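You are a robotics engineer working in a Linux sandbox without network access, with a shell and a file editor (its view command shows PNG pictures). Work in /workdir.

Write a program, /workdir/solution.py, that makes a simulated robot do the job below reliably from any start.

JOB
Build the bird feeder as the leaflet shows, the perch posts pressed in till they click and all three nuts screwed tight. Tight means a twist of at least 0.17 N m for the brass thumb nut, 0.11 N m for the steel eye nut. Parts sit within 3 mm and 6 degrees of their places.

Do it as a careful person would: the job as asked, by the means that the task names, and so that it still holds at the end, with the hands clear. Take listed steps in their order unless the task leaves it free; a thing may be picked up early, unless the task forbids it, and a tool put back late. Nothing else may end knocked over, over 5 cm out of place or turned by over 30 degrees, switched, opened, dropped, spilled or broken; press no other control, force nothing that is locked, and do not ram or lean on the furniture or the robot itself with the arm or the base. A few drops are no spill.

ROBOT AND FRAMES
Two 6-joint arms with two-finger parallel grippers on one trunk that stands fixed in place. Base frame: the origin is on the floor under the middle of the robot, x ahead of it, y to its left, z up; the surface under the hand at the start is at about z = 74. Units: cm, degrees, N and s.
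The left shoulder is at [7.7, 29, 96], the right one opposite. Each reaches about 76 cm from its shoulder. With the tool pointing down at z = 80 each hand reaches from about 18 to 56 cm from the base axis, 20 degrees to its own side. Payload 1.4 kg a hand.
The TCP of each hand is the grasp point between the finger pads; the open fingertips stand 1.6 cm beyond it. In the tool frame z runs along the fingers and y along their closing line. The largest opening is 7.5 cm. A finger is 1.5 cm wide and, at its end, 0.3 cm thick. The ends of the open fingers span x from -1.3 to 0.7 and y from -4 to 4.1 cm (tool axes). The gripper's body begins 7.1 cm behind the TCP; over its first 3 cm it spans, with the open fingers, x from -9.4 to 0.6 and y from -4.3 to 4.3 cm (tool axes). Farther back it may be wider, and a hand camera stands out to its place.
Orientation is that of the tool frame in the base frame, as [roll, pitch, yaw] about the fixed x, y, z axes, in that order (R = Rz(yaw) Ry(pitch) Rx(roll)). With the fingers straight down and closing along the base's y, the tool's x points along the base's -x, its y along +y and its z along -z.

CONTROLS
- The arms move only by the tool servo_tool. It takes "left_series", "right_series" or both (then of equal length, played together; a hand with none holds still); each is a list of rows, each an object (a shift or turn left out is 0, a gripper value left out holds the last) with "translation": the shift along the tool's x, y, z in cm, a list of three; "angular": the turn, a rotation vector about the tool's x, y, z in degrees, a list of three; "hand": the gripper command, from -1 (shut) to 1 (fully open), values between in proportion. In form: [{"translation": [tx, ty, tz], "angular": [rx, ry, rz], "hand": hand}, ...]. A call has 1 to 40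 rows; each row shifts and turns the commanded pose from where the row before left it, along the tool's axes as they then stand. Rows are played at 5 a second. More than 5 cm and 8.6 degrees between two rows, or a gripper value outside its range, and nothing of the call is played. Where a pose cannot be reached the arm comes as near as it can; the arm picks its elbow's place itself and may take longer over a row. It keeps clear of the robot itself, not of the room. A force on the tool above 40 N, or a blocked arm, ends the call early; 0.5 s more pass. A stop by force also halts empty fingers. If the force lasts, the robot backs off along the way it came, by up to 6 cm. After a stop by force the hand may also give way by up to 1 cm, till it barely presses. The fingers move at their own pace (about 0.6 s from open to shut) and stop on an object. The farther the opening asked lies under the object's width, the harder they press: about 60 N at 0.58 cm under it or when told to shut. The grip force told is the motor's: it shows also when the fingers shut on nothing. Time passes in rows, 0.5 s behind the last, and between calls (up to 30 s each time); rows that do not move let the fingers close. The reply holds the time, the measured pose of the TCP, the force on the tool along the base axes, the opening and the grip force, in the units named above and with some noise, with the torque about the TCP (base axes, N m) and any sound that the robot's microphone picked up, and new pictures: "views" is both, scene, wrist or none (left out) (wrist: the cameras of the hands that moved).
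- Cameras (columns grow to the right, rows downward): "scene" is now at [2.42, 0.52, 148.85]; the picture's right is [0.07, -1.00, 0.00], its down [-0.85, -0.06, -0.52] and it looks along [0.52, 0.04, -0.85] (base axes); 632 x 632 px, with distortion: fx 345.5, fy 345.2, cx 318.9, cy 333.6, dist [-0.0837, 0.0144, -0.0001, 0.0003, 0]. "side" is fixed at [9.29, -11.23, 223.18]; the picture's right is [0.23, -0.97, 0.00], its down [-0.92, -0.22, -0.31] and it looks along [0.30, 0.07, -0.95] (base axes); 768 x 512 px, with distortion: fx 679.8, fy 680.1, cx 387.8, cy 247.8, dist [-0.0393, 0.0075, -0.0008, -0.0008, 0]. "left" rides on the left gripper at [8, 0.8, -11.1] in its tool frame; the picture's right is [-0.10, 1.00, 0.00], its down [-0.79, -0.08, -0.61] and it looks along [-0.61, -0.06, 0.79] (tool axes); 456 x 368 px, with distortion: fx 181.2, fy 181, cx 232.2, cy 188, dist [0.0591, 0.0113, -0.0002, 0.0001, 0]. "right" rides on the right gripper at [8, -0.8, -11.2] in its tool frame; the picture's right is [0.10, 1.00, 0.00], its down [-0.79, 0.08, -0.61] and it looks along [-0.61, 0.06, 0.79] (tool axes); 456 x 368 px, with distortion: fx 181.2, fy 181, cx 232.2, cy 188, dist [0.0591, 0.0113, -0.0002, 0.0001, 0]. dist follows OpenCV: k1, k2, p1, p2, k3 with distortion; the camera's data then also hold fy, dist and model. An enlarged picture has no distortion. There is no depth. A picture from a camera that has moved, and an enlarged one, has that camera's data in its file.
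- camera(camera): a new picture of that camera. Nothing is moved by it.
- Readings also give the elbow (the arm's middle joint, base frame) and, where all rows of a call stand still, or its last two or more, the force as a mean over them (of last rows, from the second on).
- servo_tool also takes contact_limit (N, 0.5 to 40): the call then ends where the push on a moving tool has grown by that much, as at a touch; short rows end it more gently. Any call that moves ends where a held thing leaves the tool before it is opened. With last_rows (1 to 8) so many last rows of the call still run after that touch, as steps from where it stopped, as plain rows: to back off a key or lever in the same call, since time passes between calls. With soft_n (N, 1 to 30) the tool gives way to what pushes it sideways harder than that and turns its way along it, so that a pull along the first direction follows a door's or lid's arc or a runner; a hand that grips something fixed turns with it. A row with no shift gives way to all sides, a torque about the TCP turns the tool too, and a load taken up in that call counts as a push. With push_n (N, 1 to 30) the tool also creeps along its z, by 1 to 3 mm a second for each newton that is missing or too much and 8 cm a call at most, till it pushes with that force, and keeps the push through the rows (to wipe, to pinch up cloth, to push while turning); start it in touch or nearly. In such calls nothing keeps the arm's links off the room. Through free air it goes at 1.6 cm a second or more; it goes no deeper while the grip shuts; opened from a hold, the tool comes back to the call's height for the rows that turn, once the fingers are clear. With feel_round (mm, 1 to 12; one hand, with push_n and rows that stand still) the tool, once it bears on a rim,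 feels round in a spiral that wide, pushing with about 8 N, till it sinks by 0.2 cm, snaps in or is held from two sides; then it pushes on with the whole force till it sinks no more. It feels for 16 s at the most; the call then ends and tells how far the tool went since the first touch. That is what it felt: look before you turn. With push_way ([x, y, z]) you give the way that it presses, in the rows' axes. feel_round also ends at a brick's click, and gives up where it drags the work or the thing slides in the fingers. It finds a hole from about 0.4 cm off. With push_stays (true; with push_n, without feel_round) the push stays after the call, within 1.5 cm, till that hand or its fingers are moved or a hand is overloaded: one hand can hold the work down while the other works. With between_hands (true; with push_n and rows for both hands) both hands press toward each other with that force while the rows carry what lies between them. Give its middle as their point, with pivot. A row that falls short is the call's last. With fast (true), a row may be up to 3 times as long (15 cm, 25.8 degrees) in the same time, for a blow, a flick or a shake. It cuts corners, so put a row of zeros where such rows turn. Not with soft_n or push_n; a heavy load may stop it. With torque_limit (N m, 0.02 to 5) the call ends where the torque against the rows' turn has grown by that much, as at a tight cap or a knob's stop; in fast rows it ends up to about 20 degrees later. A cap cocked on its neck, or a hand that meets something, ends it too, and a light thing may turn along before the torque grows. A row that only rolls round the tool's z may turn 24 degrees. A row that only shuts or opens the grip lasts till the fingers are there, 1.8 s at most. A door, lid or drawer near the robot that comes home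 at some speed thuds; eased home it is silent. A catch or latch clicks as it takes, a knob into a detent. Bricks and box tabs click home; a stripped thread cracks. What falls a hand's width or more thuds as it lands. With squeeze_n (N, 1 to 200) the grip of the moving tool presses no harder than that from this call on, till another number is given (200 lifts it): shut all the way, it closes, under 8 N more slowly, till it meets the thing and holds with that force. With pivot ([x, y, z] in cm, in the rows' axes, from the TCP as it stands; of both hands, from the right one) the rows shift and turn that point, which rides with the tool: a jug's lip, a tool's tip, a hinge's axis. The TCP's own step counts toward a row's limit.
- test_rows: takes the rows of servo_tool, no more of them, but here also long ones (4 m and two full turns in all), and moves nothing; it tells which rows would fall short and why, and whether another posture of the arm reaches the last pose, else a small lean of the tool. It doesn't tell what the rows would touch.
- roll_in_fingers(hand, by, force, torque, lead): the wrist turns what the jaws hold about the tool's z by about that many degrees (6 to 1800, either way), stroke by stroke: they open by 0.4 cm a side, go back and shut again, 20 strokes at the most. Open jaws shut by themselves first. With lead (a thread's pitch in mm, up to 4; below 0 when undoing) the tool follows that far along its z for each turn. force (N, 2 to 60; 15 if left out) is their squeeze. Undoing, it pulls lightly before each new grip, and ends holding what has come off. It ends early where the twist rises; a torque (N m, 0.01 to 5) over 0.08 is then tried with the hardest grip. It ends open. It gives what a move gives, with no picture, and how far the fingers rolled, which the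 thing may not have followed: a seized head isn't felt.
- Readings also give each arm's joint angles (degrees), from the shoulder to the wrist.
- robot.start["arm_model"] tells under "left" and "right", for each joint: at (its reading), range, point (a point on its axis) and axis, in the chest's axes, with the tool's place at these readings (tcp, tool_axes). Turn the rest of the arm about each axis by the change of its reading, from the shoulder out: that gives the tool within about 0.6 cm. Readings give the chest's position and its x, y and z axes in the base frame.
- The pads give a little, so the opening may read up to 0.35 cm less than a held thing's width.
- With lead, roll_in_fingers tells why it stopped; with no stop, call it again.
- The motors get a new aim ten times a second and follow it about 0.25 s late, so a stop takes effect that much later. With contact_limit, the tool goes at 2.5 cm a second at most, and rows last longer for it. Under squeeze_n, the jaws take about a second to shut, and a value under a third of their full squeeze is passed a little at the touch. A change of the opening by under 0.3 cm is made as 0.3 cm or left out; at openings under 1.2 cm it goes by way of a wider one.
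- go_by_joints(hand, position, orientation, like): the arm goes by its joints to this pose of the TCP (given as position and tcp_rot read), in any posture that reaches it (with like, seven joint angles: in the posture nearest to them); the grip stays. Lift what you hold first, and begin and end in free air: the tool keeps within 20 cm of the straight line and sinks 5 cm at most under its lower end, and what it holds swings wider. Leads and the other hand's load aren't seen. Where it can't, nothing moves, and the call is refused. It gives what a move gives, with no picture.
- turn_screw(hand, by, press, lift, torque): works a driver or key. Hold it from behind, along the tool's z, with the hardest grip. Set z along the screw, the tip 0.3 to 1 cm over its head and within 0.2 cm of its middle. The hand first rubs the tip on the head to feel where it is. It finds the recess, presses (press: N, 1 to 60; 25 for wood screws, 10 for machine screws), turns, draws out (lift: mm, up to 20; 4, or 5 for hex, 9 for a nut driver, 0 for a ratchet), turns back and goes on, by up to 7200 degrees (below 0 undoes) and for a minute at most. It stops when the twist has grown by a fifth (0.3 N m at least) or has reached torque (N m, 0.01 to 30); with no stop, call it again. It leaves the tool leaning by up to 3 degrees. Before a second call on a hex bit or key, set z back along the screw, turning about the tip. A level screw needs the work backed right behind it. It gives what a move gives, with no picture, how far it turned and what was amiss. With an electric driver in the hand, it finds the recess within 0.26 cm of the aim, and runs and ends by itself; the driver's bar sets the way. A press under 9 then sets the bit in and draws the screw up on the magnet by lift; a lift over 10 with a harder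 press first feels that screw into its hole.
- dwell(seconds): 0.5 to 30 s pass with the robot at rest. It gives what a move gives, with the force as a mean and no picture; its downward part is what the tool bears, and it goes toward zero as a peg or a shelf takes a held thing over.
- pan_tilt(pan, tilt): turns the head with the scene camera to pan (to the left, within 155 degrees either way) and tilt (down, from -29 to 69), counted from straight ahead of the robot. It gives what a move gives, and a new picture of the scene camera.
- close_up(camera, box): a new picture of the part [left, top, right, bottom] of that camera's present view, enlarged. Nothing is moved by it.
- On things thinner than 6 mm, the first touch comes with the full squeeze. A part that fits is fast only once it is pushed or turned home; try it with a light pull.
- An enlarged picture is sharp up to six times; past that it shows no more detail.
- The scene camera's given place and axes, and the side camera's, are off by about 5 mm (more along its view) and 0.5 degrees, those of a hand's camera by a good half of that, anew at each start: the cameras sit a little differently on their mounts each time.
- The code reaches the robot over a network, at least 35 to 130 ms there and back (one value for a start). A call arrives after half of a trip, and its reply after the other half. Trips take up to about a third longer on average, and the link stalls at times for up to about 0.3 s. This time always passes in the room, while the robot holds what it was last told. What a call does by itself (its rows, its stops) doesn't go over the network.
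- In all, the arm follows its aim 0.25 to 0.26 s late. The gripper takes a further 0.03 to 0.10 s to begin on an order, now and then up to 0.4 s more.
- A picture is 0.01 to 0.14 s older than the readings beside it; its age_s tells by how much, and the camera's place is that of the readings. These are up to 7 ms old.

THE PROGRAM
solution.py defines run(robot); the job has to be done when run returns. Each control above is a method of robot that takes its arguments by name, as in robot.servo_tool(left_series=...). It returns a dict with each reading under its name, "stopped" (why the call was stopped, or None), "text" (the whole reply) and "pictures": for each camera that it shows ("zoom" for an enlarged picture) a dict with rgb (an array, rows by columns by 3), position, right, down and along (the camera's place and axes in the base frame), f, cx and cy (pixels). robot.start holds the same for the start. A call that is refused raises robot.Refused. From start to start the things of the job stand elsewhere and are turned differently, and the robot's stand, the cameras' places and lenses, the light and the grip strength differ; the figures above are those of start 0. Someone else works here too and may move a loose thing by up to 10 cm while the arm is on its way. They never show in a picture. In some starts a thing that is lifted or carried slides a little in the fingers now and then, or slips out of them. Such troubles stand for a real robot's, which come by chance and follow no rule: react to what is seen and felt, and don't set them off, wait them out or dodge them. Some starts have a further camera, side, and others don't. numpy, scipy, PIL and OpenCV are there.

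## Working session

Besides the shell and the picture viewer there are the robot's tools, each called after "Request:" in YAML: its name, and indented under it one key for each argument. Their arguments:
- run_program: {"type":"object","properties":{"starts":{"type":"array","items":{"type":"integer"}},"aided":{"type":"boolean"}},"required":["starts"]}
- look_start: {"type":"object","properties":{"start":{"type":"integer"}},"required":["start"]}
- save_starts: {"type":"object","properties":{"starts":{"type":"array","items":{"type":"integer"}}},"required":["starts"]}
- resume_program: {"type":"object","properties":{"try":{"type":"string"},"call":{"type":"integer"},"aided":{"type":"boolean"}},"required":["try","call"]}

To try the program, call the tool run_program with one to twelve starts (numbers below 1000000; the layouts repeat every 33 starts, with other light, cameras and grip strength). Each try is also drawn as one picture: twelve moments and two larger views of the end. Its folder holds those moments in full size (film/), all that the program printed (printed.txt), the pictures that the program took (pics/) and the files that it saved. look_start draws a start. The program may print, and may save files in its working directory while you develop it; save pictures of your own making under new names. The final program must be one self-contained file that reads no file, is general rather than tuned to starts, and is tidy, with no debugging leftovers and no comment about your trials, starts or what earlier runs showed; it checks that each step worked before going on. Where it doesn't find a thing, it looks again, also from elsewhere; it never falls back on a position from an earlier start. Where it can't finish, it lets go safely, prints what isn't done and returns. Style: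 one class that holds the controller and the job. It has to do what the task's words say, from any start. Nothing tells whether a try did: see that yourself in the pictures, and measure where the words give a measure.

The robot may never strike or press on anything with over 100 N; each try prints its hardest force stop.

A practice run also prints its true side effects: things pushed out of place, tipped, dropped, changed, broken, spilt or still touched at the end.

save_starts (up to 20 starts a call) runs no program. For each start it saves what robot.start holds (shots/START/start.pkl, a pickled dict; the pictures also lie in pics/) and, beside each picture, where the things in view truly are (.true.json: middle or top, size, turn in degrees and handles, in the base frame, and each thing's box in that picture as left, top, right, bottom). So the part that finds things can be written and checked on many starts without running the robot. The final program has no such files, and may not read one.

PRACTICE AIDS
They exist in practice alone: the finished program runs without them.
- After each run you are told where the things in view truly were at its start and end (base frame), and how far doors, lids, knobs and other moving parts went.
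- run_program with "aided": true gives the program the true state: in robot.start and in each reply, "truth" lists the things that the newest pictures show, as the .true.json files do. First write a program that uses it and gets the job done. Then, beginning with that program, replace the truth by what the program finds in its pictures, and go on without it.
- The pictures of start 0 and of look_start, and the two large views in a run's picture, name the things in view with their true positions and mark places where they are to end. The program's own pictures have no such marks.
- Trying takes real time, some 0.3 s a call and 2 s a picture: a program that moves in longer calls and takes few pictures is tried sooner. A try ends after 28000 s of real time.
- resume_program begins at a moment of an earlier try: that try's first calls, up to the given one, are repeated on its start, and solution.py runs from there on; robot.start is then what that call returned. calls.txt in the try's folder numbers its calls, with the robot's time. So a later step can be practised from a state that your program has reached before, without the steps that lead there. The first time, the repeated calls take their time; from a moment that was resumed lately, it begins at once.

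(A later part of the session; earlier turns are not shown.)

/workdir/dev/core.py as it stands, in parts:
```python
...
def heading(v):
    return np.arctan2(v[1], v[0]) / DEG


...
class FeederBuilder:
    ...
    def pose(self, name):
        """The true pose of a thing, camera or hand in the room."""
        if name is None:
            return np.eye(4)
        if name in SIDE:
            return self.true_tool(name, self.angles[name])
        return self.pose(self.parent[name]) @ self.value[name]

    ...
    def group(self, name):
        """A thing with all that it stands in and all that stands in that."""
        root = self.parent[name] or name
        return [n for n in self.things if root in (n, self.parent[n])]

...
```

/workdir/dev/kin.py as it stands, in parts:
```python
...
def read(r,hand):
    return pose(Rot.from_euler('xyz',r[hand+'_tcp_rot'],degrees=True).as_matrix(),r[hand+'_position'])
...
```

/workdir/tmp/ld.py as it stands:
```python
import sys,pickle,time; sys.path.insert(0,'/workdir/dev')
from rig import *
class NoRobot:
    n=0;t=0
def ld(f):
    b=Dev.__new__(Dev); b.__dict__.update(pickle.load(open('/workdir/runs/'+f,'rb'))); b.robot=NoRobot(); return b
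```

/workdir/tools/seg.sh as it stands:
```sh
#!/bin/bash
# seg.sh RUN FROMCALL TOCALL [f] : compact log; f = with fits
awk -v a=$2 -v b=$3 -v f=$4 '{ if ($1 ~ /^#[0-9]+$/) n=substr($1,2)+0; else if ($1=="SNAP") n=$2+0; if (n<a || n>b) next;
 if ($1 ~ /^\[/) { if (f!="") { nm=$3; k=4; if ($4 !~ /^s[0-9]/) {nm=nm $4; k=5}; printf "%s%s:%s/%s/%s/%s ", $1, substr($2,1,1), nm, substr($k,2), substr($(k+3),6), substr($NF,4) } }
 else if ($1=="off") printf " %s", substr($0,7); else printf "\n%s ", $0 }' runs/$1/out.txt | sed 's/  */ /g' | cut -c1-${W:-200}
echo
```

View /workdir/tmp/b.jpg

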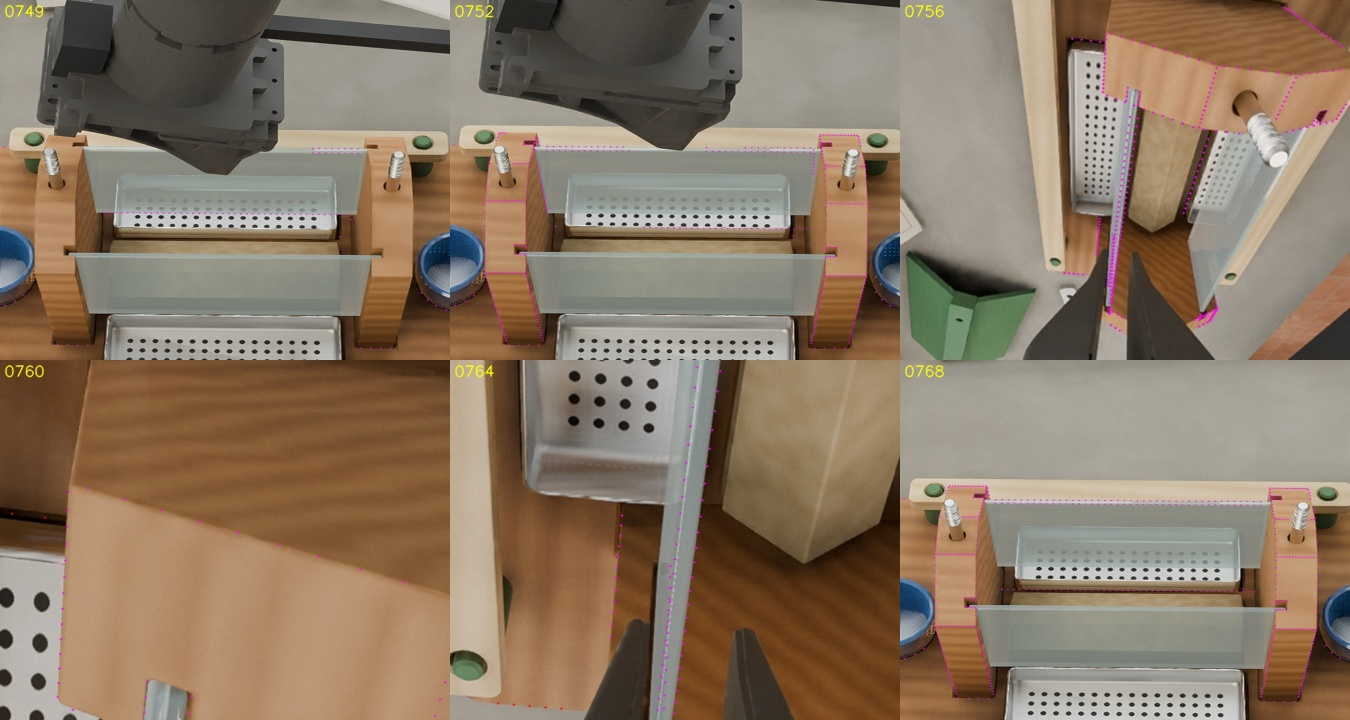

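```bash
cd /workdir; cat src/60_room.py; grep -nE "holder" runs/044_start38/out.txt | grep -v "^[0-9]*:   \[" | head; grep -E "holder" runs/044_start38/out.txt | grep "\[" | awk '{print $1,$5,$8}' | tr '\n' ' ' | cut -c1-900
```

```text
    # ------------------------------------------------------------ making room

    def loose_parts(self, sort=None):
        return [n for n in self.things if kind(n) in PLACES and n not in self.seat and sort in (None, kind(n))]

    def lanes(self, name, ways):
        """For some ways to drag the floor or the rack: what lies in each lane, and what it costs to clear it."""
        outline = self.footprint(name, self.pose(name))[:, 0]
        blockers, costs = [[] for _ in ways], np.zeros(len(ways))
        for other in [n for n in self.things if self.parent[n] is None and n != name]:
            footprint = self.footprint(other, self.pose(other))[:, 0]
            needed = min(1.2, gaps_between(outline, footprint)[0] - 0.15)
            for k in np.flatnonzero(gaps_between(outline, footprint, ways[:, :2]) < needed):
                blockers[k].append(other)
                costs[k] += dict(holder=3.5, roof=4, end=4, rail=3.5, bar=3, floor=np.inf, rack=np.inf, leaflet=np.inf).get(kind(other), 2)
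        for k, way in enumerate(ways):
            if min(cv2.pointPolygonTest(self.table, (float(x), float(y)), True) for x, y in outline + way[:2]) < -3.5:
                costs[k] = np.inf
        return blockers, costs

    def handle(self, name, way):
        """The best hold to drag the floor or the rack by: on itself, or on a part that stands in it."""
        best, middle = None, self.pose(name)[:3, 3]
        for part in [n for n in self.group(name) if n == name or (kind(n) in ('pan', 'rail', 'end', 'pane') and (n in self.seat or name == 'rack'))]:
            bottom = middle[2] + (HOLLOW[name] if part == name else self.shape(name)['size'][2])
            G, widths, costs = grasps(part, [ground_under(self.pose(part), bottom)])
            lever = np.abs(np.cross((self.pose(part) @ G)[:, :3, 3] - middle, unit(way))[:, 2])
            move = self.best_hold(part, (G, widths, costs + 0.2 * lever), self.obstacles([name] * (part == name)), True, way)
            if move and (not best or move['cost'] < best['cost']):
                best = move
        return best

    def clear_lane(self, name, way, blockers):
        outline = self.footprint(name, self.pose(name))
        for other in blockers:
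            self.set_aside(other, [cv2.convexHull(np.vstack([outline, outline + np.float32(way[:2])]))])

    def drag(self, name, way, blockers=()):
        """Slides the floor or the rack over the table, once the things in its lane are out of the way."""
        goal = self.pose(name)[:3, 3] + way
        self.clear_lane(name, way, blockers)
        move = self.handle(name, way)
        self.note('drag', name, way, move and (move['name'], move['hand'], move['cost']))
        if not move:
            raise Trouble(f'there is no hold on the {name}')
        hand = move['hand']
        self.close_on(move)
        for _ in range(12):
            left, before = (goal - self.pose(name)[:3, 3]) * [1, 1, 0], self.pose(hand)[:3, 3]
            if np.linalg.norm(left) < 0.8:
                break
            stopped = self.slide(hand, left * min(1, 4 / np.linalg.norm(left)), 0.8)
            self.value[name] = shift(*(self.pose(hand)[:3, 3] - before) * [1, 1, 0]) @ self.value[name]
            self.loosen(name, 0.3 * self.slack(name))
            self.follow(name)
            self.note('dragged', self.pose(name)[:3, 3], heading(self.pose(name)[:2, 0]), self.reply[hand + '_force'])
            self.insist(stopped)
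            if np.linalg.norm((goal - self.pose(name)[:3, 3])[:2]) > np.linalg.norm(left) - 0.3:
                break
        self.glide(hand, self.pose(hand))
        self.grip(hand, max(move['opening'], 1.25))
        self.lift(hand)
        self.follow(name)

    def set_aside(self, name, lanes=()):
        """Moves a loose thing to a free spot on the table, off some lanes."""
        hand = self.parent[name] if self.parent[name] in SIDE else None
        if name == 'holder':
            self.home.setdefault(name, self.pose(name))
        for rest in rests(name)[1::-1] if kind(name) == 'post' else self.ways_to_rest(name):
            goal = self.table_goal(name, rest, lanes=lanes)
            target = hand and self.destination(hand, goal)
            if target is not None:
                return self.put_down(hand, target)
            move = not hand and self.move_to(name, goal)
            if move:
                return self.carry_out(move)
        raise Trouble(f'there is no place to put {name}')

    def ease(self, stand, ways, trouble, rate):
        """Drags the floor or the rack along the way that lessens trouble() most, if one is worth its
        length (at some rate) and the clearing of its lane.  True if it did."""
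        self.follow(stand)
        T, (blockers, costs) = self.value[stand], self.lanes(stand, ways)
        costs += 1.5 + rate * np.linalg.norm(ways, axis=1) + self.setbacks * self.rng.random(len(ways))
        least, best = trouble(), None
        for k in np.argsort(costs):
            if costs[k] < least - 5 * rate:
                self.value[stand] = shift(*ways[k] - unit(ways[k])) @ T    # a drag may fall a little short
                cost = costs[k] + trouble()
                self.value[stand] = T
                if cost < least - 2 * rate and self.handle(stand, ways[k]):
                    least, best = cost, k
        if best is not None:
            self.home.update({stand: T} if stand == 'rack' and stand not in self.home else {})
            self.drag(stand, ways[best], blockers[best])
        return best is not None

    def centre_floor(self):
        """Slides the floor to where both hands reach all of it."""
        def awkward():
            T = self.pose('floor')
            return 0.9 * max(T[0, 3] + 5 * abs(T[0, 0]) - 41, 0) + 0.25 * max(abs(T[1, 3]) - 4, 0)

        self.ease('floor', box(range(0, -30, -1), range(-13, 14, 2), (0,)), awkward, 0.03)

    def bring_floor_in_reach(self, name):
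        """Slides the floor if the hands can hardly put a part into it where it stands."""
        def trouble():
            return 2 * min(NO_WAY, *self.placing_costs(name).values())

        if trouble() > 11:
            self.ease('floor', box((0, 3, -3, -6, -9, -13, -17, -21), (0, 4, -4, 8, -8), (0,))[1:], trouble, 0.2)

    def hold_cost(self, name, way=(0, 0, 0), skip=()):
        """The cost of the best hold on a part, were it shifted some way."""
        T = self.value[name]
        self.value[name] = shift(*way) @ T
        hold = self.can_take(name, skip)
        self.value[name] = T
        return hold['cost'] if hold else NO_WAY

    def fingertips_on(self, hand, name, spot):
        """The tool poses within a hand's reach in which its shut fingertips hover over a spot, just clear of a part and the table."""
        facing = shift(*spot) @ turn(2, heading(spot - [6, 30 * SIDE[hand], 0]) + np.arange(0, 360, 15))
        tools = facing[:, None, None] @ turn(1, np.r_[180:140:-8, 140:112:-2.5])[:, None] @ turn(2, np.arange(0, 360, 15)) @ shift(0.1, 0, -1.5)
        tools = shift(0, 0, self.shape(name)['size'].min() + 1) @ tools[joint_room(self.angles_for(hand, tools)) > 3]
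        for _ in range(7 * bool(len(tools))):
            tools[:, 2, 3] -= gripper_gaps(hand, tools, 0, self.solids_at(name, self.pose(name)))[0] - 0.15
        return tools

    def best_rake(self, name):
        """The best way to slide a part toward the middle of the table with the shut fingertips, or None.  They
        had better catch behind an edge than merely press on it."""
        T, shape, best = self.pose(name), self.shape(name), None
        if self.parent[name] or kind(name) in ('pane', 'end'):
            return None
        middle = apply(T, (0, 0, 2.69) if name == 'eye' else shape['middle'])
        ways = turn(2, heading((38 - middle[0], -0.4 * middle[1])) + np.array([0, 30, -30, 55, -55, 80, -80]))[:, :3, 0]
        ways = np.vstack([6 * ways, 3 * ways])
        blockers, costs = self.lanes(name, ways)
        costs += [0.1 * k + self.hold_cost(name, ways[k], blockers[k]) if cost < np.inf else 0 for k, cost in enumerate(costs)]
        for k, behind, hand in itertools.product(np.argsort(costs)[:4], (0.6, 0.3, 0.1, -0.1, -0.3), SIDE):
            way, limit = ways[k], best['cost'] if best else 2 * NO_WAY
            tools = self.fingertips_on(hand, name, middle - behind * shape['size'].min() * unit(way)) if costs[k] < limit - 2 else []
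            if not len(tools):
                continue
            back, gone = UP + 0.6 * unit(way), [name] + blockers[k]
            stages = [self.stances(hand, shift(*off) @ tools[:, None], 0.0, self.obstacles(skip), (0,))
                      for off, skip in ((0 * back, ()), (3 * back, ()), (way / 2, gone), (way, gone))]
            caught = 0.15 - gripper_gaps(hand, shift(*0.7 * unit(way)) @ tools, 0, self.solids_at(name, T))[0]
            extra = 10 * np.clip(0.4 - caught, 0, 0.4) - 5 * min(behind, 0) + self.setbacks * self.rng.random(len(tools))
            found = self.cheapest(costs[k] + extra, stages, limit)
            if found:
                best = dict(hand=hand, cost=found[0], reach=inv(T) @ tools[found[1]], way=way, back=back, blockers=blockers[k])
        return best

    def rake(self, name, move):
        """Presses the shut fingertips on a part that cannot be taken where it lies, and slides it over the table."""
        hand, planned = move['hand'], self.pose(name)

        def tool(height):
            return shift(*height * move['back']) @ self.pose(name) @ move['reach']

        self.note('rake', name, hand, move['cost'], move['way'], 180 - tilt(tool(0)))
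        self.clear_lane(name, move['way'], [n for n in move['blockers'] if kind(n) in PLACES and self.can_take(n)])
        self.park(OTHER[hand])
        self.travel(hand, tool(3), 0)
        self.look_around(hand)
        self.make_sure(hand, name, planned)
        self.insist(self.glide(hand, tool(0.6)))
        self.inspect(hand, name)
        self.home_in(hand, lambda: tool(0.6), 0.2, 3)
        self.insist(self.slide(hand, (tool(0) - self.pose(hand))[:3, 3], 0.2))
        for _ in range(5):
            if self.reply[hand + '_force'][2] > 4 or min(gripper_gaps(hand, self.pose(hand)[None], 0, [])) < 0.25:
                break
            self.insist(self.slide(hand, -0.3 * UP, 0.15))
            self.note('pressed', self.pose(hand)[:3, 3] - tool(0)[:3, 3], self.reply[hand + '_force'])
        stopped = self.slide(hand, move['way'], 0.4)
        self.note('raked', stopped, self.reply[hand + '_force'])
        self.value[name] = shift(*move['way']) @ self.value[name]
        self.loosen(name, self.slack(name))
        self.lift(hand, 3)
        self.take_stock()

    def make_way(self, name):
        """Helps a part that can hardly be taken: shifts a loose thing beside it, or the rack, or the part
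        itself.  True if it did."""
        def trouble(skip=()):
            if kind(name) == 'pane':
                return (self.move_to(name, self.fitting_goal(name), DEAD_END) or dict(cost=NO_WAY))['cost']
            return self.hold_cost(name, skip=skip)

        def trouble_to_rake():
            return (self.best_rake(name) or dict(cost=NO_WAY))['cost']

        def near(other, gap):
            return other in self.things and other != name and gaps_between(outline[:, 0], self.footprint(other, self.pose(other))[:, 0])[0] < gap

        now, outline = trouble(), self.footprint(name, self.pose(name))
        if now < max(6.3 - self.setbacks, 4):
            return False
        for other in self.loose_parts() + ['holder'] if kind(name) != 'pane' else ():
            if near(other, 10) and not self.parent[other] and trouble([other]) + self.hold_cost(other) < now - 2:
                self.set_aside(other, [cv2.convexHull(np.vstack([outline + np.float32(p) for p in circle(6, corners=8)]))])
                return True
        ways = box((0, -3, -5, -7.5, -10, -13, -16, -19), (0, 3, -3, 6, -6, 10, -10), (0,))[1:]
        if near('rack', 16) and self.ease('rack', ways, trouble, 0.25):
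            return True
        move = self.best_rake(name)
        if move and (now == NO_WAY or move['cost'] < now - 1.5 + 3 * self.setbacks):
            self.rake(name, move)
            return True
        return now == NO_WAY and near('rack', 16) and self.ease('rack', ways, trouble_to_rake, 0.25)

    def fetch_from_behind(self):
        """Brings forward the parts that the feeder would bar the hands from, once it stands tall."""
        tall = [solid for sort in ('end', 'roof') for T in PLACES[sort].poses for solid in self.solids_at(sort, self.pose('floor') @ T)]
        gone = self.loose_parts('end') + self.loose_parts('pane')
        for name in [n for n in self.loose_parts() if n not in gone]:
            for _ in range(4):
                later = (self.can_take(name, gone, tall) or dict(cost=NO_WAY))['cost']
                if later < 6 or not self.make_way(name):
                    break
            if later > 3 and later > self.hold_cost(name) + 2:
                self.set_aside(name)

    def put_back(self):
        """Returns the rack and the holder to where they stood."""
        for name in sorted(self.home, reverse=True):
            way = (self.home[name] - self.pose(name))[:3, 3] * [1, 1, 0]
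            if np.linalg.norm(way) < 3.7 and apart(self.home[name], self.nearest_alike(name, self.pose(name), self.home[name]))[1] < 15:
                continue
            if name == 'rack':
                ways = np.array([way - short * unit(way) for short in (0, 1.5, 3)])
                k = next((k for k in range(3) if self.handle(name, ways[k])), 0)
                self.drag(name, ways[k], self.lanes(name, ways)[0][k] and ['holder'])
            else:
                spots = [shift(x, y) @ self.home[name] @ T for x in (0, -1, -2) for y in (0, 1.5, -1.5) for T in alike(name)]
                room = self.room_map([name], blind=False)
                move = self.move_to(name, self.resting_goal(spots, [apart(T, self.home[name])[0] - 3 * min(self.room_at(room, name, T), 1) for T in spots]))
                if not move:
                    raise Trouble('the holder cannot be put back')
                self.carry_out(move)
11:#20 6s confirm holder [0.86 0.86] needs 0.38 colour 0.78 part 1.00
890:#780 1026s carry holder zmax 80
2035:#1574 1979s carry holder zmax 82
#20 [0.86 0.38 [25] n261 odd0 [432] n261 odd0 [551] n196 odd1 [552] n196 odd1 [553] n196 odd4 [554] n149 odd0 [558] n148 odd0 [559] n196 odd0 [1074] n260 odd0 [1101] n260 odd0 [1259] n260 odd0 [1296] n260 odd0 [1320] n196 odd0 [1321] n196 odd1 [1322] n196 odd2 [1323] n143 odd1 [1325] n146 odd1 [1326] n196 odd0 
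```

```bash
cd /workdir; W=260 tools/seg.sh 044_start38 1560 1590; ls runs/044_start38/*.jpg | grep -v /f; cat > tmp/t1.py <<'E'
exec(open('tmp/ld.py').read())
import glob
for r in ('044_start38','044_start39','044_start58'):
    fs=sorted(glob.glob('runs/%s/snap*.pkl'%r))
    for f in (fs[0],fs[-1]):
        b=ld(f[5:])
        print(f,[(n,np.round(b.pose(n)[:3,3],1).tolist(),round(heading(b.pose(n)[:2,0]))) for n in ('holder','rack') if n in b.things], {k:(np.round(v[:3,3],1).tolist(),round(heading(v[:2,0]))) for k,v in b.home.items()})
E
python3 tmp/t1.py
```

```text
#1571 1976s before closing [ 0.07 -0.02 0. -0. 0. 0. ] [-0.3, 0.1, 0.3] 
#1572 1978s closed 3.36 3.4 
#1574 1979s in hand [-0.06 0.01 0.04 -0.19 0.55 -0.39] 
#1574 1979s carry holder zmax 82 
#1580 1989s put [ 0.03 -0.09 -0.02 -0.01 -0. 0. ] [-2.4, -0.1, 3.3] 
SNAP 1584 ('put_back', ()) t=1992 wall 3488 cpu 369 {'servo_tool': 2165, 'pan_tilt': 2, 'close_up': 829, 'go_by_joints': 10} 
The bird feeder is built. 

runs/044_start38/survey1280.jpg
runs/044_start38/survey1301.jpg
runs/044_start38/survey1511.jpg
runs/044_start38/survey1542.jpg
runs/044_start38/survey33.jpg
runs/044_start38/survey58.jpg
runs/044_start38/survey640.jpg
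runs/044_start38/snap0043.pkl [('holder', [47.2, -24.3, 74.0], 90), ('rack', [57.9, -28.5, 73.9], 90)] {}
runs/044_start38/snap1584.pkl [('holder', [47.4, -24.2, 74.0], -90), ('rack', [57.6, -28.9, 73.9], 91)] {'rack': ([58.1, -28.4, 73.9], 90), 'holder': ([47.3, -24.2, 74.0], 90)}
runs/044_start39/snap0043.pkl [('holder', [51.9, -24.9, 74.0], -90), ('rack', [65.1, -29.1, 73.9], 92)] {}
runs/044_start39/snap1436.pkl [('holder', [41.8, -23.1, 74.0], 100), ('rack', [54.9, -32.2, 73.9], 94)] {'rack': ([65.3, -29.1, 73.9], 92), 'holder': ([52.1, -24.8, 74.0], -90)}
runs/044_start58/snap0043.pkl [('holder', [47.0, -34.7, 74.0], -90), ('rack', [56.4, -38.8, 74.0], 91)] {}
runs/044_start58/snap1589.pkl [('holder', [44.2, 21.0, 74.0], -100), ('rack', [49.8, -38.7, 73.9], 90)] {'rack': ([56.5, -38.8, 74.0], 90), 'holder': ([47.1, -34.7, 74.0], -90)}
```

View /workdir/runs/044_start38/film.png

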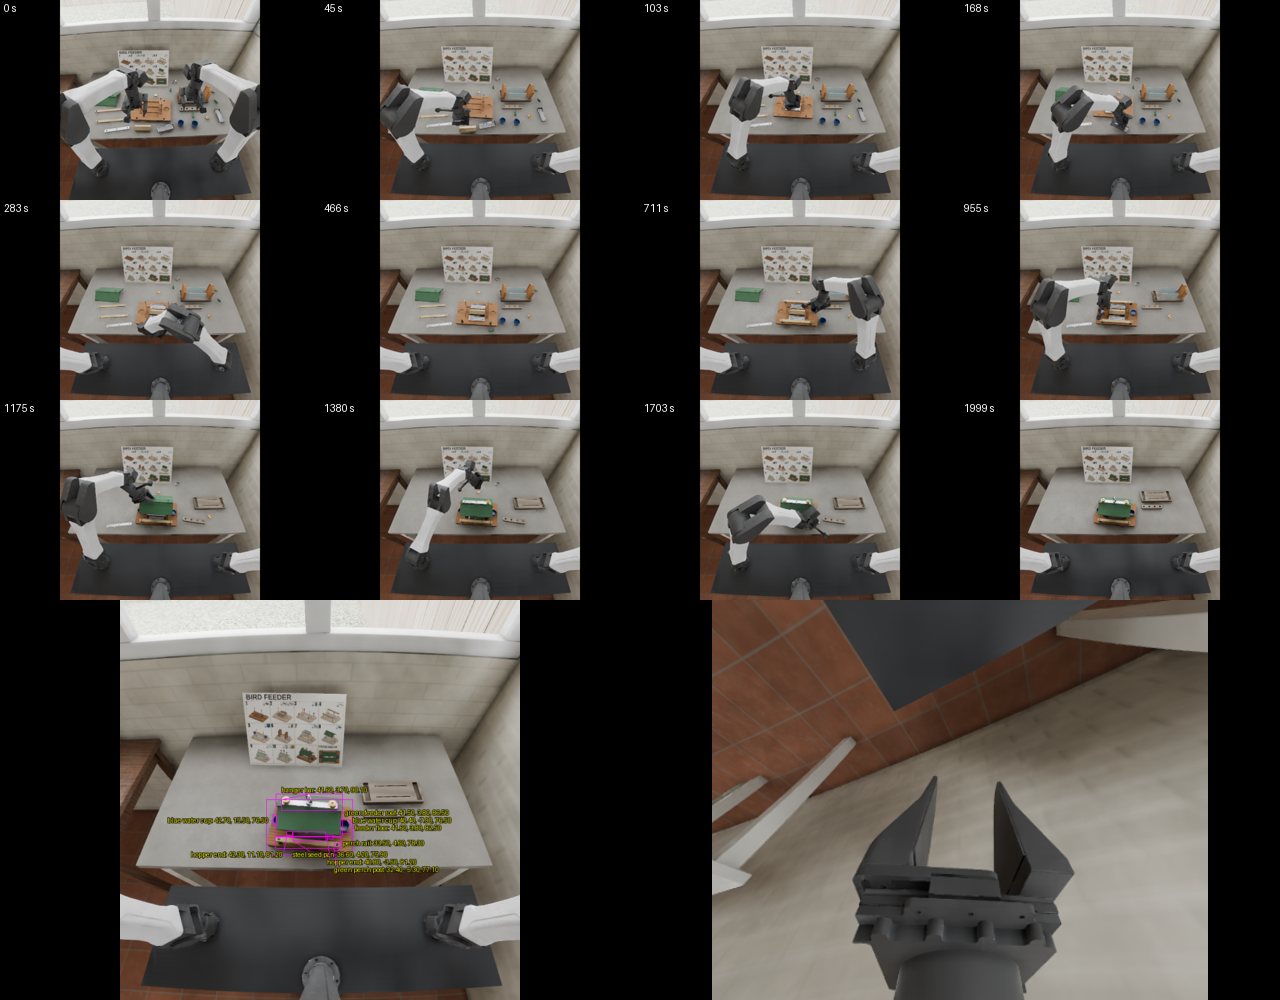

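```bash
cd /workdir; cat src/35_search.py
```

```text
    # ------------------------------------------------------------ finding things

    def learn_table(self, picture):
        """Notes how the table looks to a camera."""
        on_table = np.zeros(picture['rgb'].shape[:2], np.uint8)
        blot(on_table, picture, apply(inv(self.pose(self.eye(picture['camera']))), box((28, 66), (-48, 48), (TABLE,))), 1)
        seen = tones(picture)[on_table > 0][::7]
        seen = seen[seen[:, 0] > np.percentile(seen[:, 0], 85) - 0.5]
        tone = np.median(seen, 0)
        for _ in range(4):
            tone = np.median(seen[np.argsort(np.abs(seen - tone)[:, 1:].sum(1))[:len(seen) // 2]], 0)
        self.table_tone[picture['camera']] = tone

    def learn_extent(self, picture):
        """Notes the usable part of the table: what the things span, and what is seen to be bare in front of them."""
        outline = np.vstack([self.footprint(n, self.pose(n)) for n in self.things])
        ahead = np.arange(max(outline[..., 0].min(), 20), 18, -1.0)
        uv = pixels(picture, apply(inv(self.pose('scene')), box(ahead, range(-36, 37, 4), (TABLE,))))
        off = sample(tones(picture), uv.reshape(len(ahead), -1, 2)) - self.table_tone['scene']
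        bare = (np.abs(off) < [0.35, 0.1, 0.06]).all(2).mean(1) > 0.8
        edge = ahead[np.argmin(np.r_[bare[:-1], False])] + 2
        front = np.float32([[[edge, -36]], [[edge, 36]]])[:2 * (edge < ahead[0])]
        self.table = cv2.convexHull(np.vstack([outline, front]))

    def unexplained(self, picture, things):
        """A mask of what the robot and some known things do not hide."""
        view = inv(self.pose(self.eye(picture['camera'])))
        mask = np.ones(picture['rgb'].shape[:2], np.uint8)
        blot(mask, picture, apply(view, PLATE), 0, 4)
        for name in things:
            T = view @ self.pose(name)
            for piece in self.shape(name)['pieces']:
                blot(mask, picture, apply(T, piece), 0, 1 + 0.3 * picture['f'] / max(T[2, 3], 10))
        for h in SIDE:
            F = self.true_links(h)
            bodies = [apply(F[link], corners) for link, corners, _ in ARM_PIECES[h] + [(6, CARRIAGE, None)] if h != picture['camera']]
            for s in (1, -1):
                bodies.append(apply(F[6] @ shift(0, s * self.width[h] / 2, 0), FINGER_CORNERS * [1, s, 1]))
            for corners in bodies:
                blot(mask, picture, apply(view, corners), 0, 4 + 0.015 * picture['f'] * (picture['camera'] == 'scene'))
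        return mask > 0

    def search(self, picture, names, any_way_up=False, on_floor=False):
        """Looks in a picture for those of the named things whose place is not known: on the table, or
        else on the feeder's floor."""
        camera, view = picture['camera'], self.pose(self.eye(picture['camera']))
        relative = tones(picture) - self.table_tone[camera]
        striking = standing_out(picture, picture['f'] / (1.2 * (view[2, 3] - TABLE)))
        in_area = np.zeros(relative.shape[:2], np.uint8)
        blot(in_area, picture, apply(inv(view), apply(self.pose('floor'), SHAPES['floor']['corners']) if on_floor else AREA), 1)
        likes, matches = {}, {}
        for name in [n for n in names if n not in self.things]:
            shape, colour = self.shape(name), self.shape(name)['colour']
            if colour not in likes:
                likes[colour] = likeness(relative, colour) * (striking if colour in ('steel', 'paper') else 1)
            beds = ['floor'] + ['pan'] * (colour != 'steel') if on_floor else []
            like, free = likes[colour], self.unexplained(picture, [n for n in self.things if kind(n) not in beds])
            places = [T for T in self.slots(name) if name == 'rack' or
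                      sample(like, pixels(picture, apply(inv(view) @ T, shape['edges'][None, :, :3]))).mean() > 0.1]
            if any(self.confirm(name, camera, [T], 0.25, 1.5, 0.4) for T in places) or (kind(name) == 'pane' and not any_way_up):
                continue
            ways = rests(name)[:None if any_way_up or kind(name) == 'post' else 1]
            if on_floor:
                ways = [shift(0, 0, SHAPES['floor']['size'][2]) @ T for T in ways]
            elif kind(name) == 'end' and not any_way_up:
                ways = [shift(0, 0, HOLLOW['rack']) @ T for T in ways]
            keys = []
            for area, window in patches(free & (in_area > 0) & (like > 0.4), 3)[:10]:
                scale = picture['f'] / apply(inv(view), ground(picture, view, (window[:2] + window[2:]) / 2, TABLE))[2]
                if area > 0.05 * np.prod(np.sort(shape['size'])[1:]) * scale ** 2:
                    key = (kind(name),) + tuple(window)
                    if key not in matches:
                        matches[key] = match_shape(picture, view, shape, ways, window, like, free)
                    keys += [key] if matches[key] and matches[key][0][0] > 0.45 else []
            for key in sorted(keys, key=lambda key: 0.2 * self.times_missed(name, matches[key][0][1]) - matches[key][0][0])[:3]:
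                poses, best = [], matches[key][0][0]
                for score, T in matches.pop(key):
                    if score > best - 0.15 and all(self.differ(T, other) for other in poses):
                        poses.append(T)
                matches[key] = []
                if self.confirm(name, camera, poses[:4], 0.25 + 0.02 * shape['size'].max(), 4, 0.66 - 0.3 * best):
                    break

    def times_missed(self, name, T):
        """How often a thing of this kind has turned out not to be near a pose."""
        return sum(sort == kind(name) and np.linalg.norm(middle - apply(T, self.shape(name)['middle'])) < 3 for sort, middle in self.mirages)

    def differ(self, A, B):
        far, turned = apart(A, B)
        return far > 0.8 or turned > 20

    def slots(self, name):
        """Free places in the rack or holder where a thing may stand."""
        if name == 'rack':
            return [self.pose(n) @ inv(SLOTS['end'][0]) for n in self.things if kind(n) == 'end']
        stand = STANDS.get(kind(name))
        places = [self.pose(stand) @ T for T in SLOTS[kind(name)]] if stand in self.things else []
        return [T for T in places if not self.taken(name, T)]

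    def taken(self, name, T):
        """Whether a known thing already is where another would be at T."""
        middle = apply(T, self.shape(name)['middle'])
        for other in [n for n in self.things if kind(n) != 'rod']:
            planes = moved_solids(self.pose(other), self.shape(other)['solids'], 0.25 * (other not in HOLLOW))
            if np.linalg.norm(apply(self.pose(other), self.shape(other)['middle']) - middle) < 1.5 or (planes @ [*middle, 1]).max(1).min() < 0:
                return True
        return False

    def settle_in_stands(self):
        """Ties what stands in a slot to its rack or holder."""
        for name in self.things:
            stand = STANDS.get(kind(name))
            if stand in self.things and self.parent[name] is None:
                for slot in SLOTS[kind(name)]:
                    T = self.nearest_alike(name, self.pose(stand) @ slot, self.pose(name))
                    far, turned = apart(T, self.pose(name))
                    if far < 1.5 and turned < 10:
                        self.loosen(name, spread((0, 0, 0.3), 1))
                        self.attach(name, stand)
                        self.measure(name, stand, inv(self.pose(stand)) @ T, spread((0.15, 0.15, 0.03), 1.5))

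    def nearest_alike(self, name, T, near):
        """Of the poses in which a thing looks as it does at T, the one nearest to another."""
        R = T[:3, :3].T @ near[:3, :3]
        yaw = heading((R[0, 0] + R[1, 1], R[1, 0] - R[0, 1]))
        span = self.shape(name)['headings']
        return T @ turn(2, yaw if kind(name) in ROUND else span * round(yaw / span))

    def confirm(self, name, camera, poses, place, yaw, needed):
        """Takes a close look at some poses that a thing may have, and enters the best if it fits.  A part that
        was lost may also lie askew, or on the floor."""
        shape = self.shape(name)
        picture = self.zoom(camera, apply(poses[0], shape['corners']), 1.5)
        if picture is None:
            return False
        trials = [(T, ()) for T in poses] + [(T, (0.5, 7)) for T in poses if name in self.value and kind(name) in PLACES]
        fits = [self.fit(picture, name, T, level_spread(T, shape['middle'], place, yaw, *askew)) for T, askew in trials]
        scores = [f['score'] + 0.15 * (f['colour'] - 0.6) - 0.3 * (1 - f['part']) ** 2 - 0.05 * bool(askew) for f, (_, askew) in zip(fits, trials)]
        found, (T, askew) = fits[np.argmax(scores)], trials[np.argmax(scores)]
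        self.note('confirm', name, np.round(scores, 2), 'needs %.2f colour %.2f part %.2f' % (needed, found['colour'], found['part']))
        if max(scores) < max(needed, 0.55 if name == 'holder' else 0.38) or found['part'] < 0.25 or found['colour'] < 0.15 - 0.09 * (found['score'] > 0.65) \
                or self.taken(name, self.pose(self.eye(camera)) @ found['pose']):
            return False
        on_floor = kind(name) in PLACES and self.over_floor(name, T)
        self.enter(name, T, level_spread(T, shape['middle'], 2, 15, *((0.5, 7) if on_floor else askew)))
        self.things.append(name)
        self.accept(picture, name, found)
        if on_floor:
            self.attach(name, 'floor')
        self.settle_in_stands()
        for k, u in enumerate((7.4, -7.4) if name == 'floor' and 'rod 1' not in self.things else ()):
            self.things.append(f'rod {k + 1}')
            self.seated(f'rod {k + 1}', shift(u, 0, 0), spread((0.02, 0.02, 0.03), 0.05))
        return True

    def over_floor(self, name, T):
        return 'floor' in self.things and (np.abs(apply(inv(self.pose('floor')) @ T, self.shape(name)['middle'])) < [15, 9.5, 99]).all()

    def seated(self, name, place, play):
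        self.seat[name] = place
        self.enter(name, place, play, 'floor')

    def survey(self):
        """One sharp picture of the whole work area from the head."""
        tiles = [self.zoom('scene', box(x, y, (TABLE,))) for x in ((16, 46), (46, 88)) for y in ((-58, -20), (-20, 20), (20, 58))]
        return mosaic(self.zoom('scene', np.vstack([AREA, [[92, 0, 102]]])), tiles)

    def forget(self, name):
        self.things.remove(name)
        self.mirages.append((kind(name), apply(self.pose(name), self.shape(name)['middle'])))
        self.seat.pop(name, None)
        self.fast.discard(name)
        self.enter(name, self.pose(name), spread(1, 1))

    def take_stock(self):
        """Parks the arms, checks from the head that things are where they were, and looks for the others."""
        for hand in SIDE:
            self.park(hand)
        picture = self.survey()
        for name in [n for n in self.things if kind(n) not in ('rod', 'leaflet') and self.parent[n] not in SIDE]:
            if name in HOLLOW:
                self.follow(name)
            elif self.refit(picture, name) is False and self.inspect('scene', name) is False:
                self.forget(name)
        self.search_thoroughly(picture, THINGS)
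        self.note('survey', picture)

    def search_thoroughly(self, picture, names):
        """Searches for things as they are laid out, and for those that were lost also as they may have fallen:
        straight into their places, on the table, or on the floor."""
        def lost():
            return [n for n in names if n in self.value and n not in self.things and 'floor' in self.things]

        for name in [n for n in lost() if kind(n) in PLACES and kind(n) not in NUTS]:
            for T in self.pose('floor') @ np.array(self.free_places(name)):
                if np.linalg.norm((T - self.pose(name))[:2, 3]) < 2 and name not in self.things:
                    self.confirm(name, picture['camera'], [self.nearest_alike(name, T, self.pose(name))], 0.4, 3, 0.55)
        self.search(picture, names)
        for on_floor in (False, True):
            if lost():
                self.search(picture, lost(), True, on_floor)

    def table_points(self):
        """Points just over the bare table, and which of them the head cannot see well."""
        P = box(range(17, 82, 2), range(-54, 55, 2), (TABLE + 0.7,))
        for name in [n for n in self.things if self.parent[n] is None]:
            P = P[gaps_between(P[:, None, :2], self.footprint(name, self.pose(name))[:, 0]) > 0.7]
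        view = inv(self.pose('scene'))
        solids = [moved_solids(view @ self.pose(n), self.shape(n)['solids'], 0.4) for n in self.things if self.parent[n] not in SIDE]
        return P, hidden(apply(view, P), np.concatenate(solids + [moved_solids(view, PLATE_SOLID, 1.0)]))

    def viewpoints(self, points):
        """Postures for a look with a hand's camera, as (hand, joint readings, which of some points it sees)."""
        obstacles, found = self.obstacles(), []
        for hand, s in SIDE.items():
            T = np.array([shift(6, 30 * s, z) @ turn(2, -s * swing) @ shift(out) @ turn(1, 180 - lean) @ turn(2, roll)
                          for z, swing, out, lean, roll in itertools.product(
                              (96, 104), range(-30, 81, 15), (24, 34, 44, 54, 62), (0, 25, 50), (0, 70, -70))])
            T = T[joint_room(self.angles_for(hand, T)) > 5]
            for tool in T[np.minimum(*self.clearances(hand, T, 7.5, obstacles)) > 2.5] if not self.held(hand) else []:
                view = inv(tool @ self.value[hand + ' eye'])
                P = apply(view, points)
                seen = (np.abs(P[:, 0]) < 0.9 * P[:, 2]) & (np.abs(P[:, 1] + 0.25 * P[:, 2]) < 0.55 * P[:, 2])
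                seen &= np.linalg.norm(P, axis=1) < 40
                if seen.any():
                    solids = [moved_solids(view, np.array([o[2] for o in obstacles]), 0.3), moved_solids(view @ tool, gripper_solids(7.5), 0.3)]
                    seen[seen] = ~hidden(P[seen], np.concatenate(solids))
                    found.append((hand, self.angles_for(hand, tool), seen))
        return found

    def hunt(self, names):
        """Looks for one of some things: from the head, then with the hands, first where the head cannot see."""
        self.take_stock()
        points, blind = self.table_points()
        worth, views = np.where(blind, 1, 0.03), []
        for _ in range(14):
            if any(n in self.things for n in names):
                return
            views = views or self.viewpoints(points)
            hand, q, seen = max(views, key=lambda view: worth[view[2]].sum())
            self.park(OTHER[hand])
            self.go(hand, q, 7.5)
            self.look_around(hand)
            best = points[seen & (worth >= 0.5 * worth[seen].max())]
            for side in (best[best[:, 1] <= np.median(best[:, 1])], best[best[:, 1] > np.median(best[:, 1])]):
                picture = self.zoom(hand, side, 4)
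                if picture is not None:
                    self.search_thoroughly(picture, THINGS)
                    self.note('hunted', picture)
            worth[seen] *= 0.01
        raise Trouble(f'no {kind(names[0])} is to be seen')
```

```bash
cd /workdir; cat > tmp/lifts.py <<'E'
import re,glob,numpy as np
rows=[];lags=[]
for f in sorted(glob.glob('runs/04[14]_start*/moves.txt')):
    last={}
    L=open(f).read().split('\n')
    for i,l in enumerate(L):
        m=re.match(r'(\d+) .*rows\[(\d+)\] ([lr]) p\[([^\]]+)\] F\[([^\]]+)\].* w([\d.]+) f([\d.]+)',l)
        if m:
            p=np.array(eval(m.group(4))); F=np.array(eval(m.group(5))); h=m.group(3)
            if h in last:
                d=p-last[h]
                if d[2]>2 and np.hypot(*d[:2])<1.5 and int(m.group(2))<25: rows.append((F[2],f[5:16],m.group(1),m.group(6),m.group(7),np.round(F,1)))
                if np.linalg.norm(d)>10 and L[i+1].strip().startswith('lag'): lags.append((*map(float,L[i+1].split()[2:]),f[5:16],m.group(1),m.group(2),np.linalg.norm(F)))
            last[h]=p
print(len(rows),np.percentile([r[0] for r in rows],[0.5,2,50,98]))
for r in sorted(rows,key=lambda r:r[0])[:12]: print(r[1:])
print(len(lags),np.percentile([r[0] for r in lags],[50,90,99]),np.percentile([r[1] for r in lags],[50,90,99]),np.percentile([r[-1] for r in lags],[50,90,99]))
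for r in sorted(lags,key=lambda r:-r[0])[:14]: print(r)
E
python3 tmp/lifts.py; grep -c go_by_joints runs/044*/moves.txt | tr '\n' ' '
```

```text
1087 [-8.864 -2.4   -0.8    0.5  ]
('044_start33', '1634', '0.61', '52.4', array([ -3.7,   1.7, -16.4]))
('044_start38', '1496', '0.63', '17.2', array([ -1.8,   1.2, -16.4]))
('044_start63', '1288', '0.6', '50.7', array([ -3.1,   1.5, -16.4]))
('044_start58', '1541', '0.68', '14.9', array([ -2.9,  -1.5, -15.3]))
('044_start32', '719', '1.76', '42.7', array([ 14.4,   5.3, -13.5]))
('044_start32', '705', '1.76', '42.5', array([ 13.3,   5.7, -11.1]))
('044_start39', '976', '0.24', '49.1', array([-3.2,  2.2, -5.9]))
('041_start59', '127', '0.21', '33.3', array([-0.3,  0.1, -2.9]))
('044_start45', '157', '3.84', '41.9', array([ 0.5, -0.5, -2.7]))
('041_start53', '605', '1.73', '42.4', array([ 1.1,  0.1, -2.6]))
('044_start38', '1583', '4.56', '0.0', array([-0.5,  0.1, -2.6]))
('044_start39', '686', '1.75', '45.2', array([-2.2,  0.3, -2.6]))
860 [0.21 0.4  0.64] [0.32 0.54 0.87] [1.44047662 3.26680259 5.20380971]
(2.97, 6.81, '044_start33', '1636', '33', np.float64(13.385439850822983))
(0.74, 0.36, '044_start61', '1077', '26', np.float64(2.5942243542145693))
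(0.73, 0.53, '044_start61', '991', '35', np.float64(0.6782329983125268))
(0.68, 0.24, '044_start39', '822', '25', np.float64(3.146426544510455))
(0.67, 0.3, '044_start33', '1051', '24', np.float64(3.043024810940588))
(0.66, 0.62, '044_start39', '812', '26', np.float64(1.4352700094407325))
(0.66, 0.47, '044_start60', '947', '11', np.float64(0.6403124237432849))
(0.66, 0.32, '044_start61', '1104', '18', np.float64(0.7071067811865476))
(0.64, 0.54, '044_start39', '846', '15', np.float64(4.792702786528704))
(0.64, 0.25, '044_start60', '616', '28', np.float64(1.5394804318340654))
(0.62, 0.74, '044_start62', '672', '20', np.float64(0.7483314773547882))
(0.61, 0.29, '044_start60', '960', '21', np.float64(3.144837038703278))
(0.6, 0.12, '044_start63', '1091', '27', np.float64(4.301162633521313))
(0.59, 0.81, '044_start38', '1329', '20', np.float64(1.6155494421403511))
runs/044_start32/moves.txt:5 runs/044_start33/moves.txt:9 runs/044_start34/moves.txt:1 runs/044_start38/moves.txt:7 runs/044_start39/moves.txt:0 runs/044_start45/moves.txt:0 runs/044_start49/moves.txt:4 runs/044_start58/moves.txt:8 runs/044_start60/moves.txt:5 runs/044_start61/moves.txt:4 runs/044_start62/moves.txt:4 runs/044_start63/moves.txt:9 
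```

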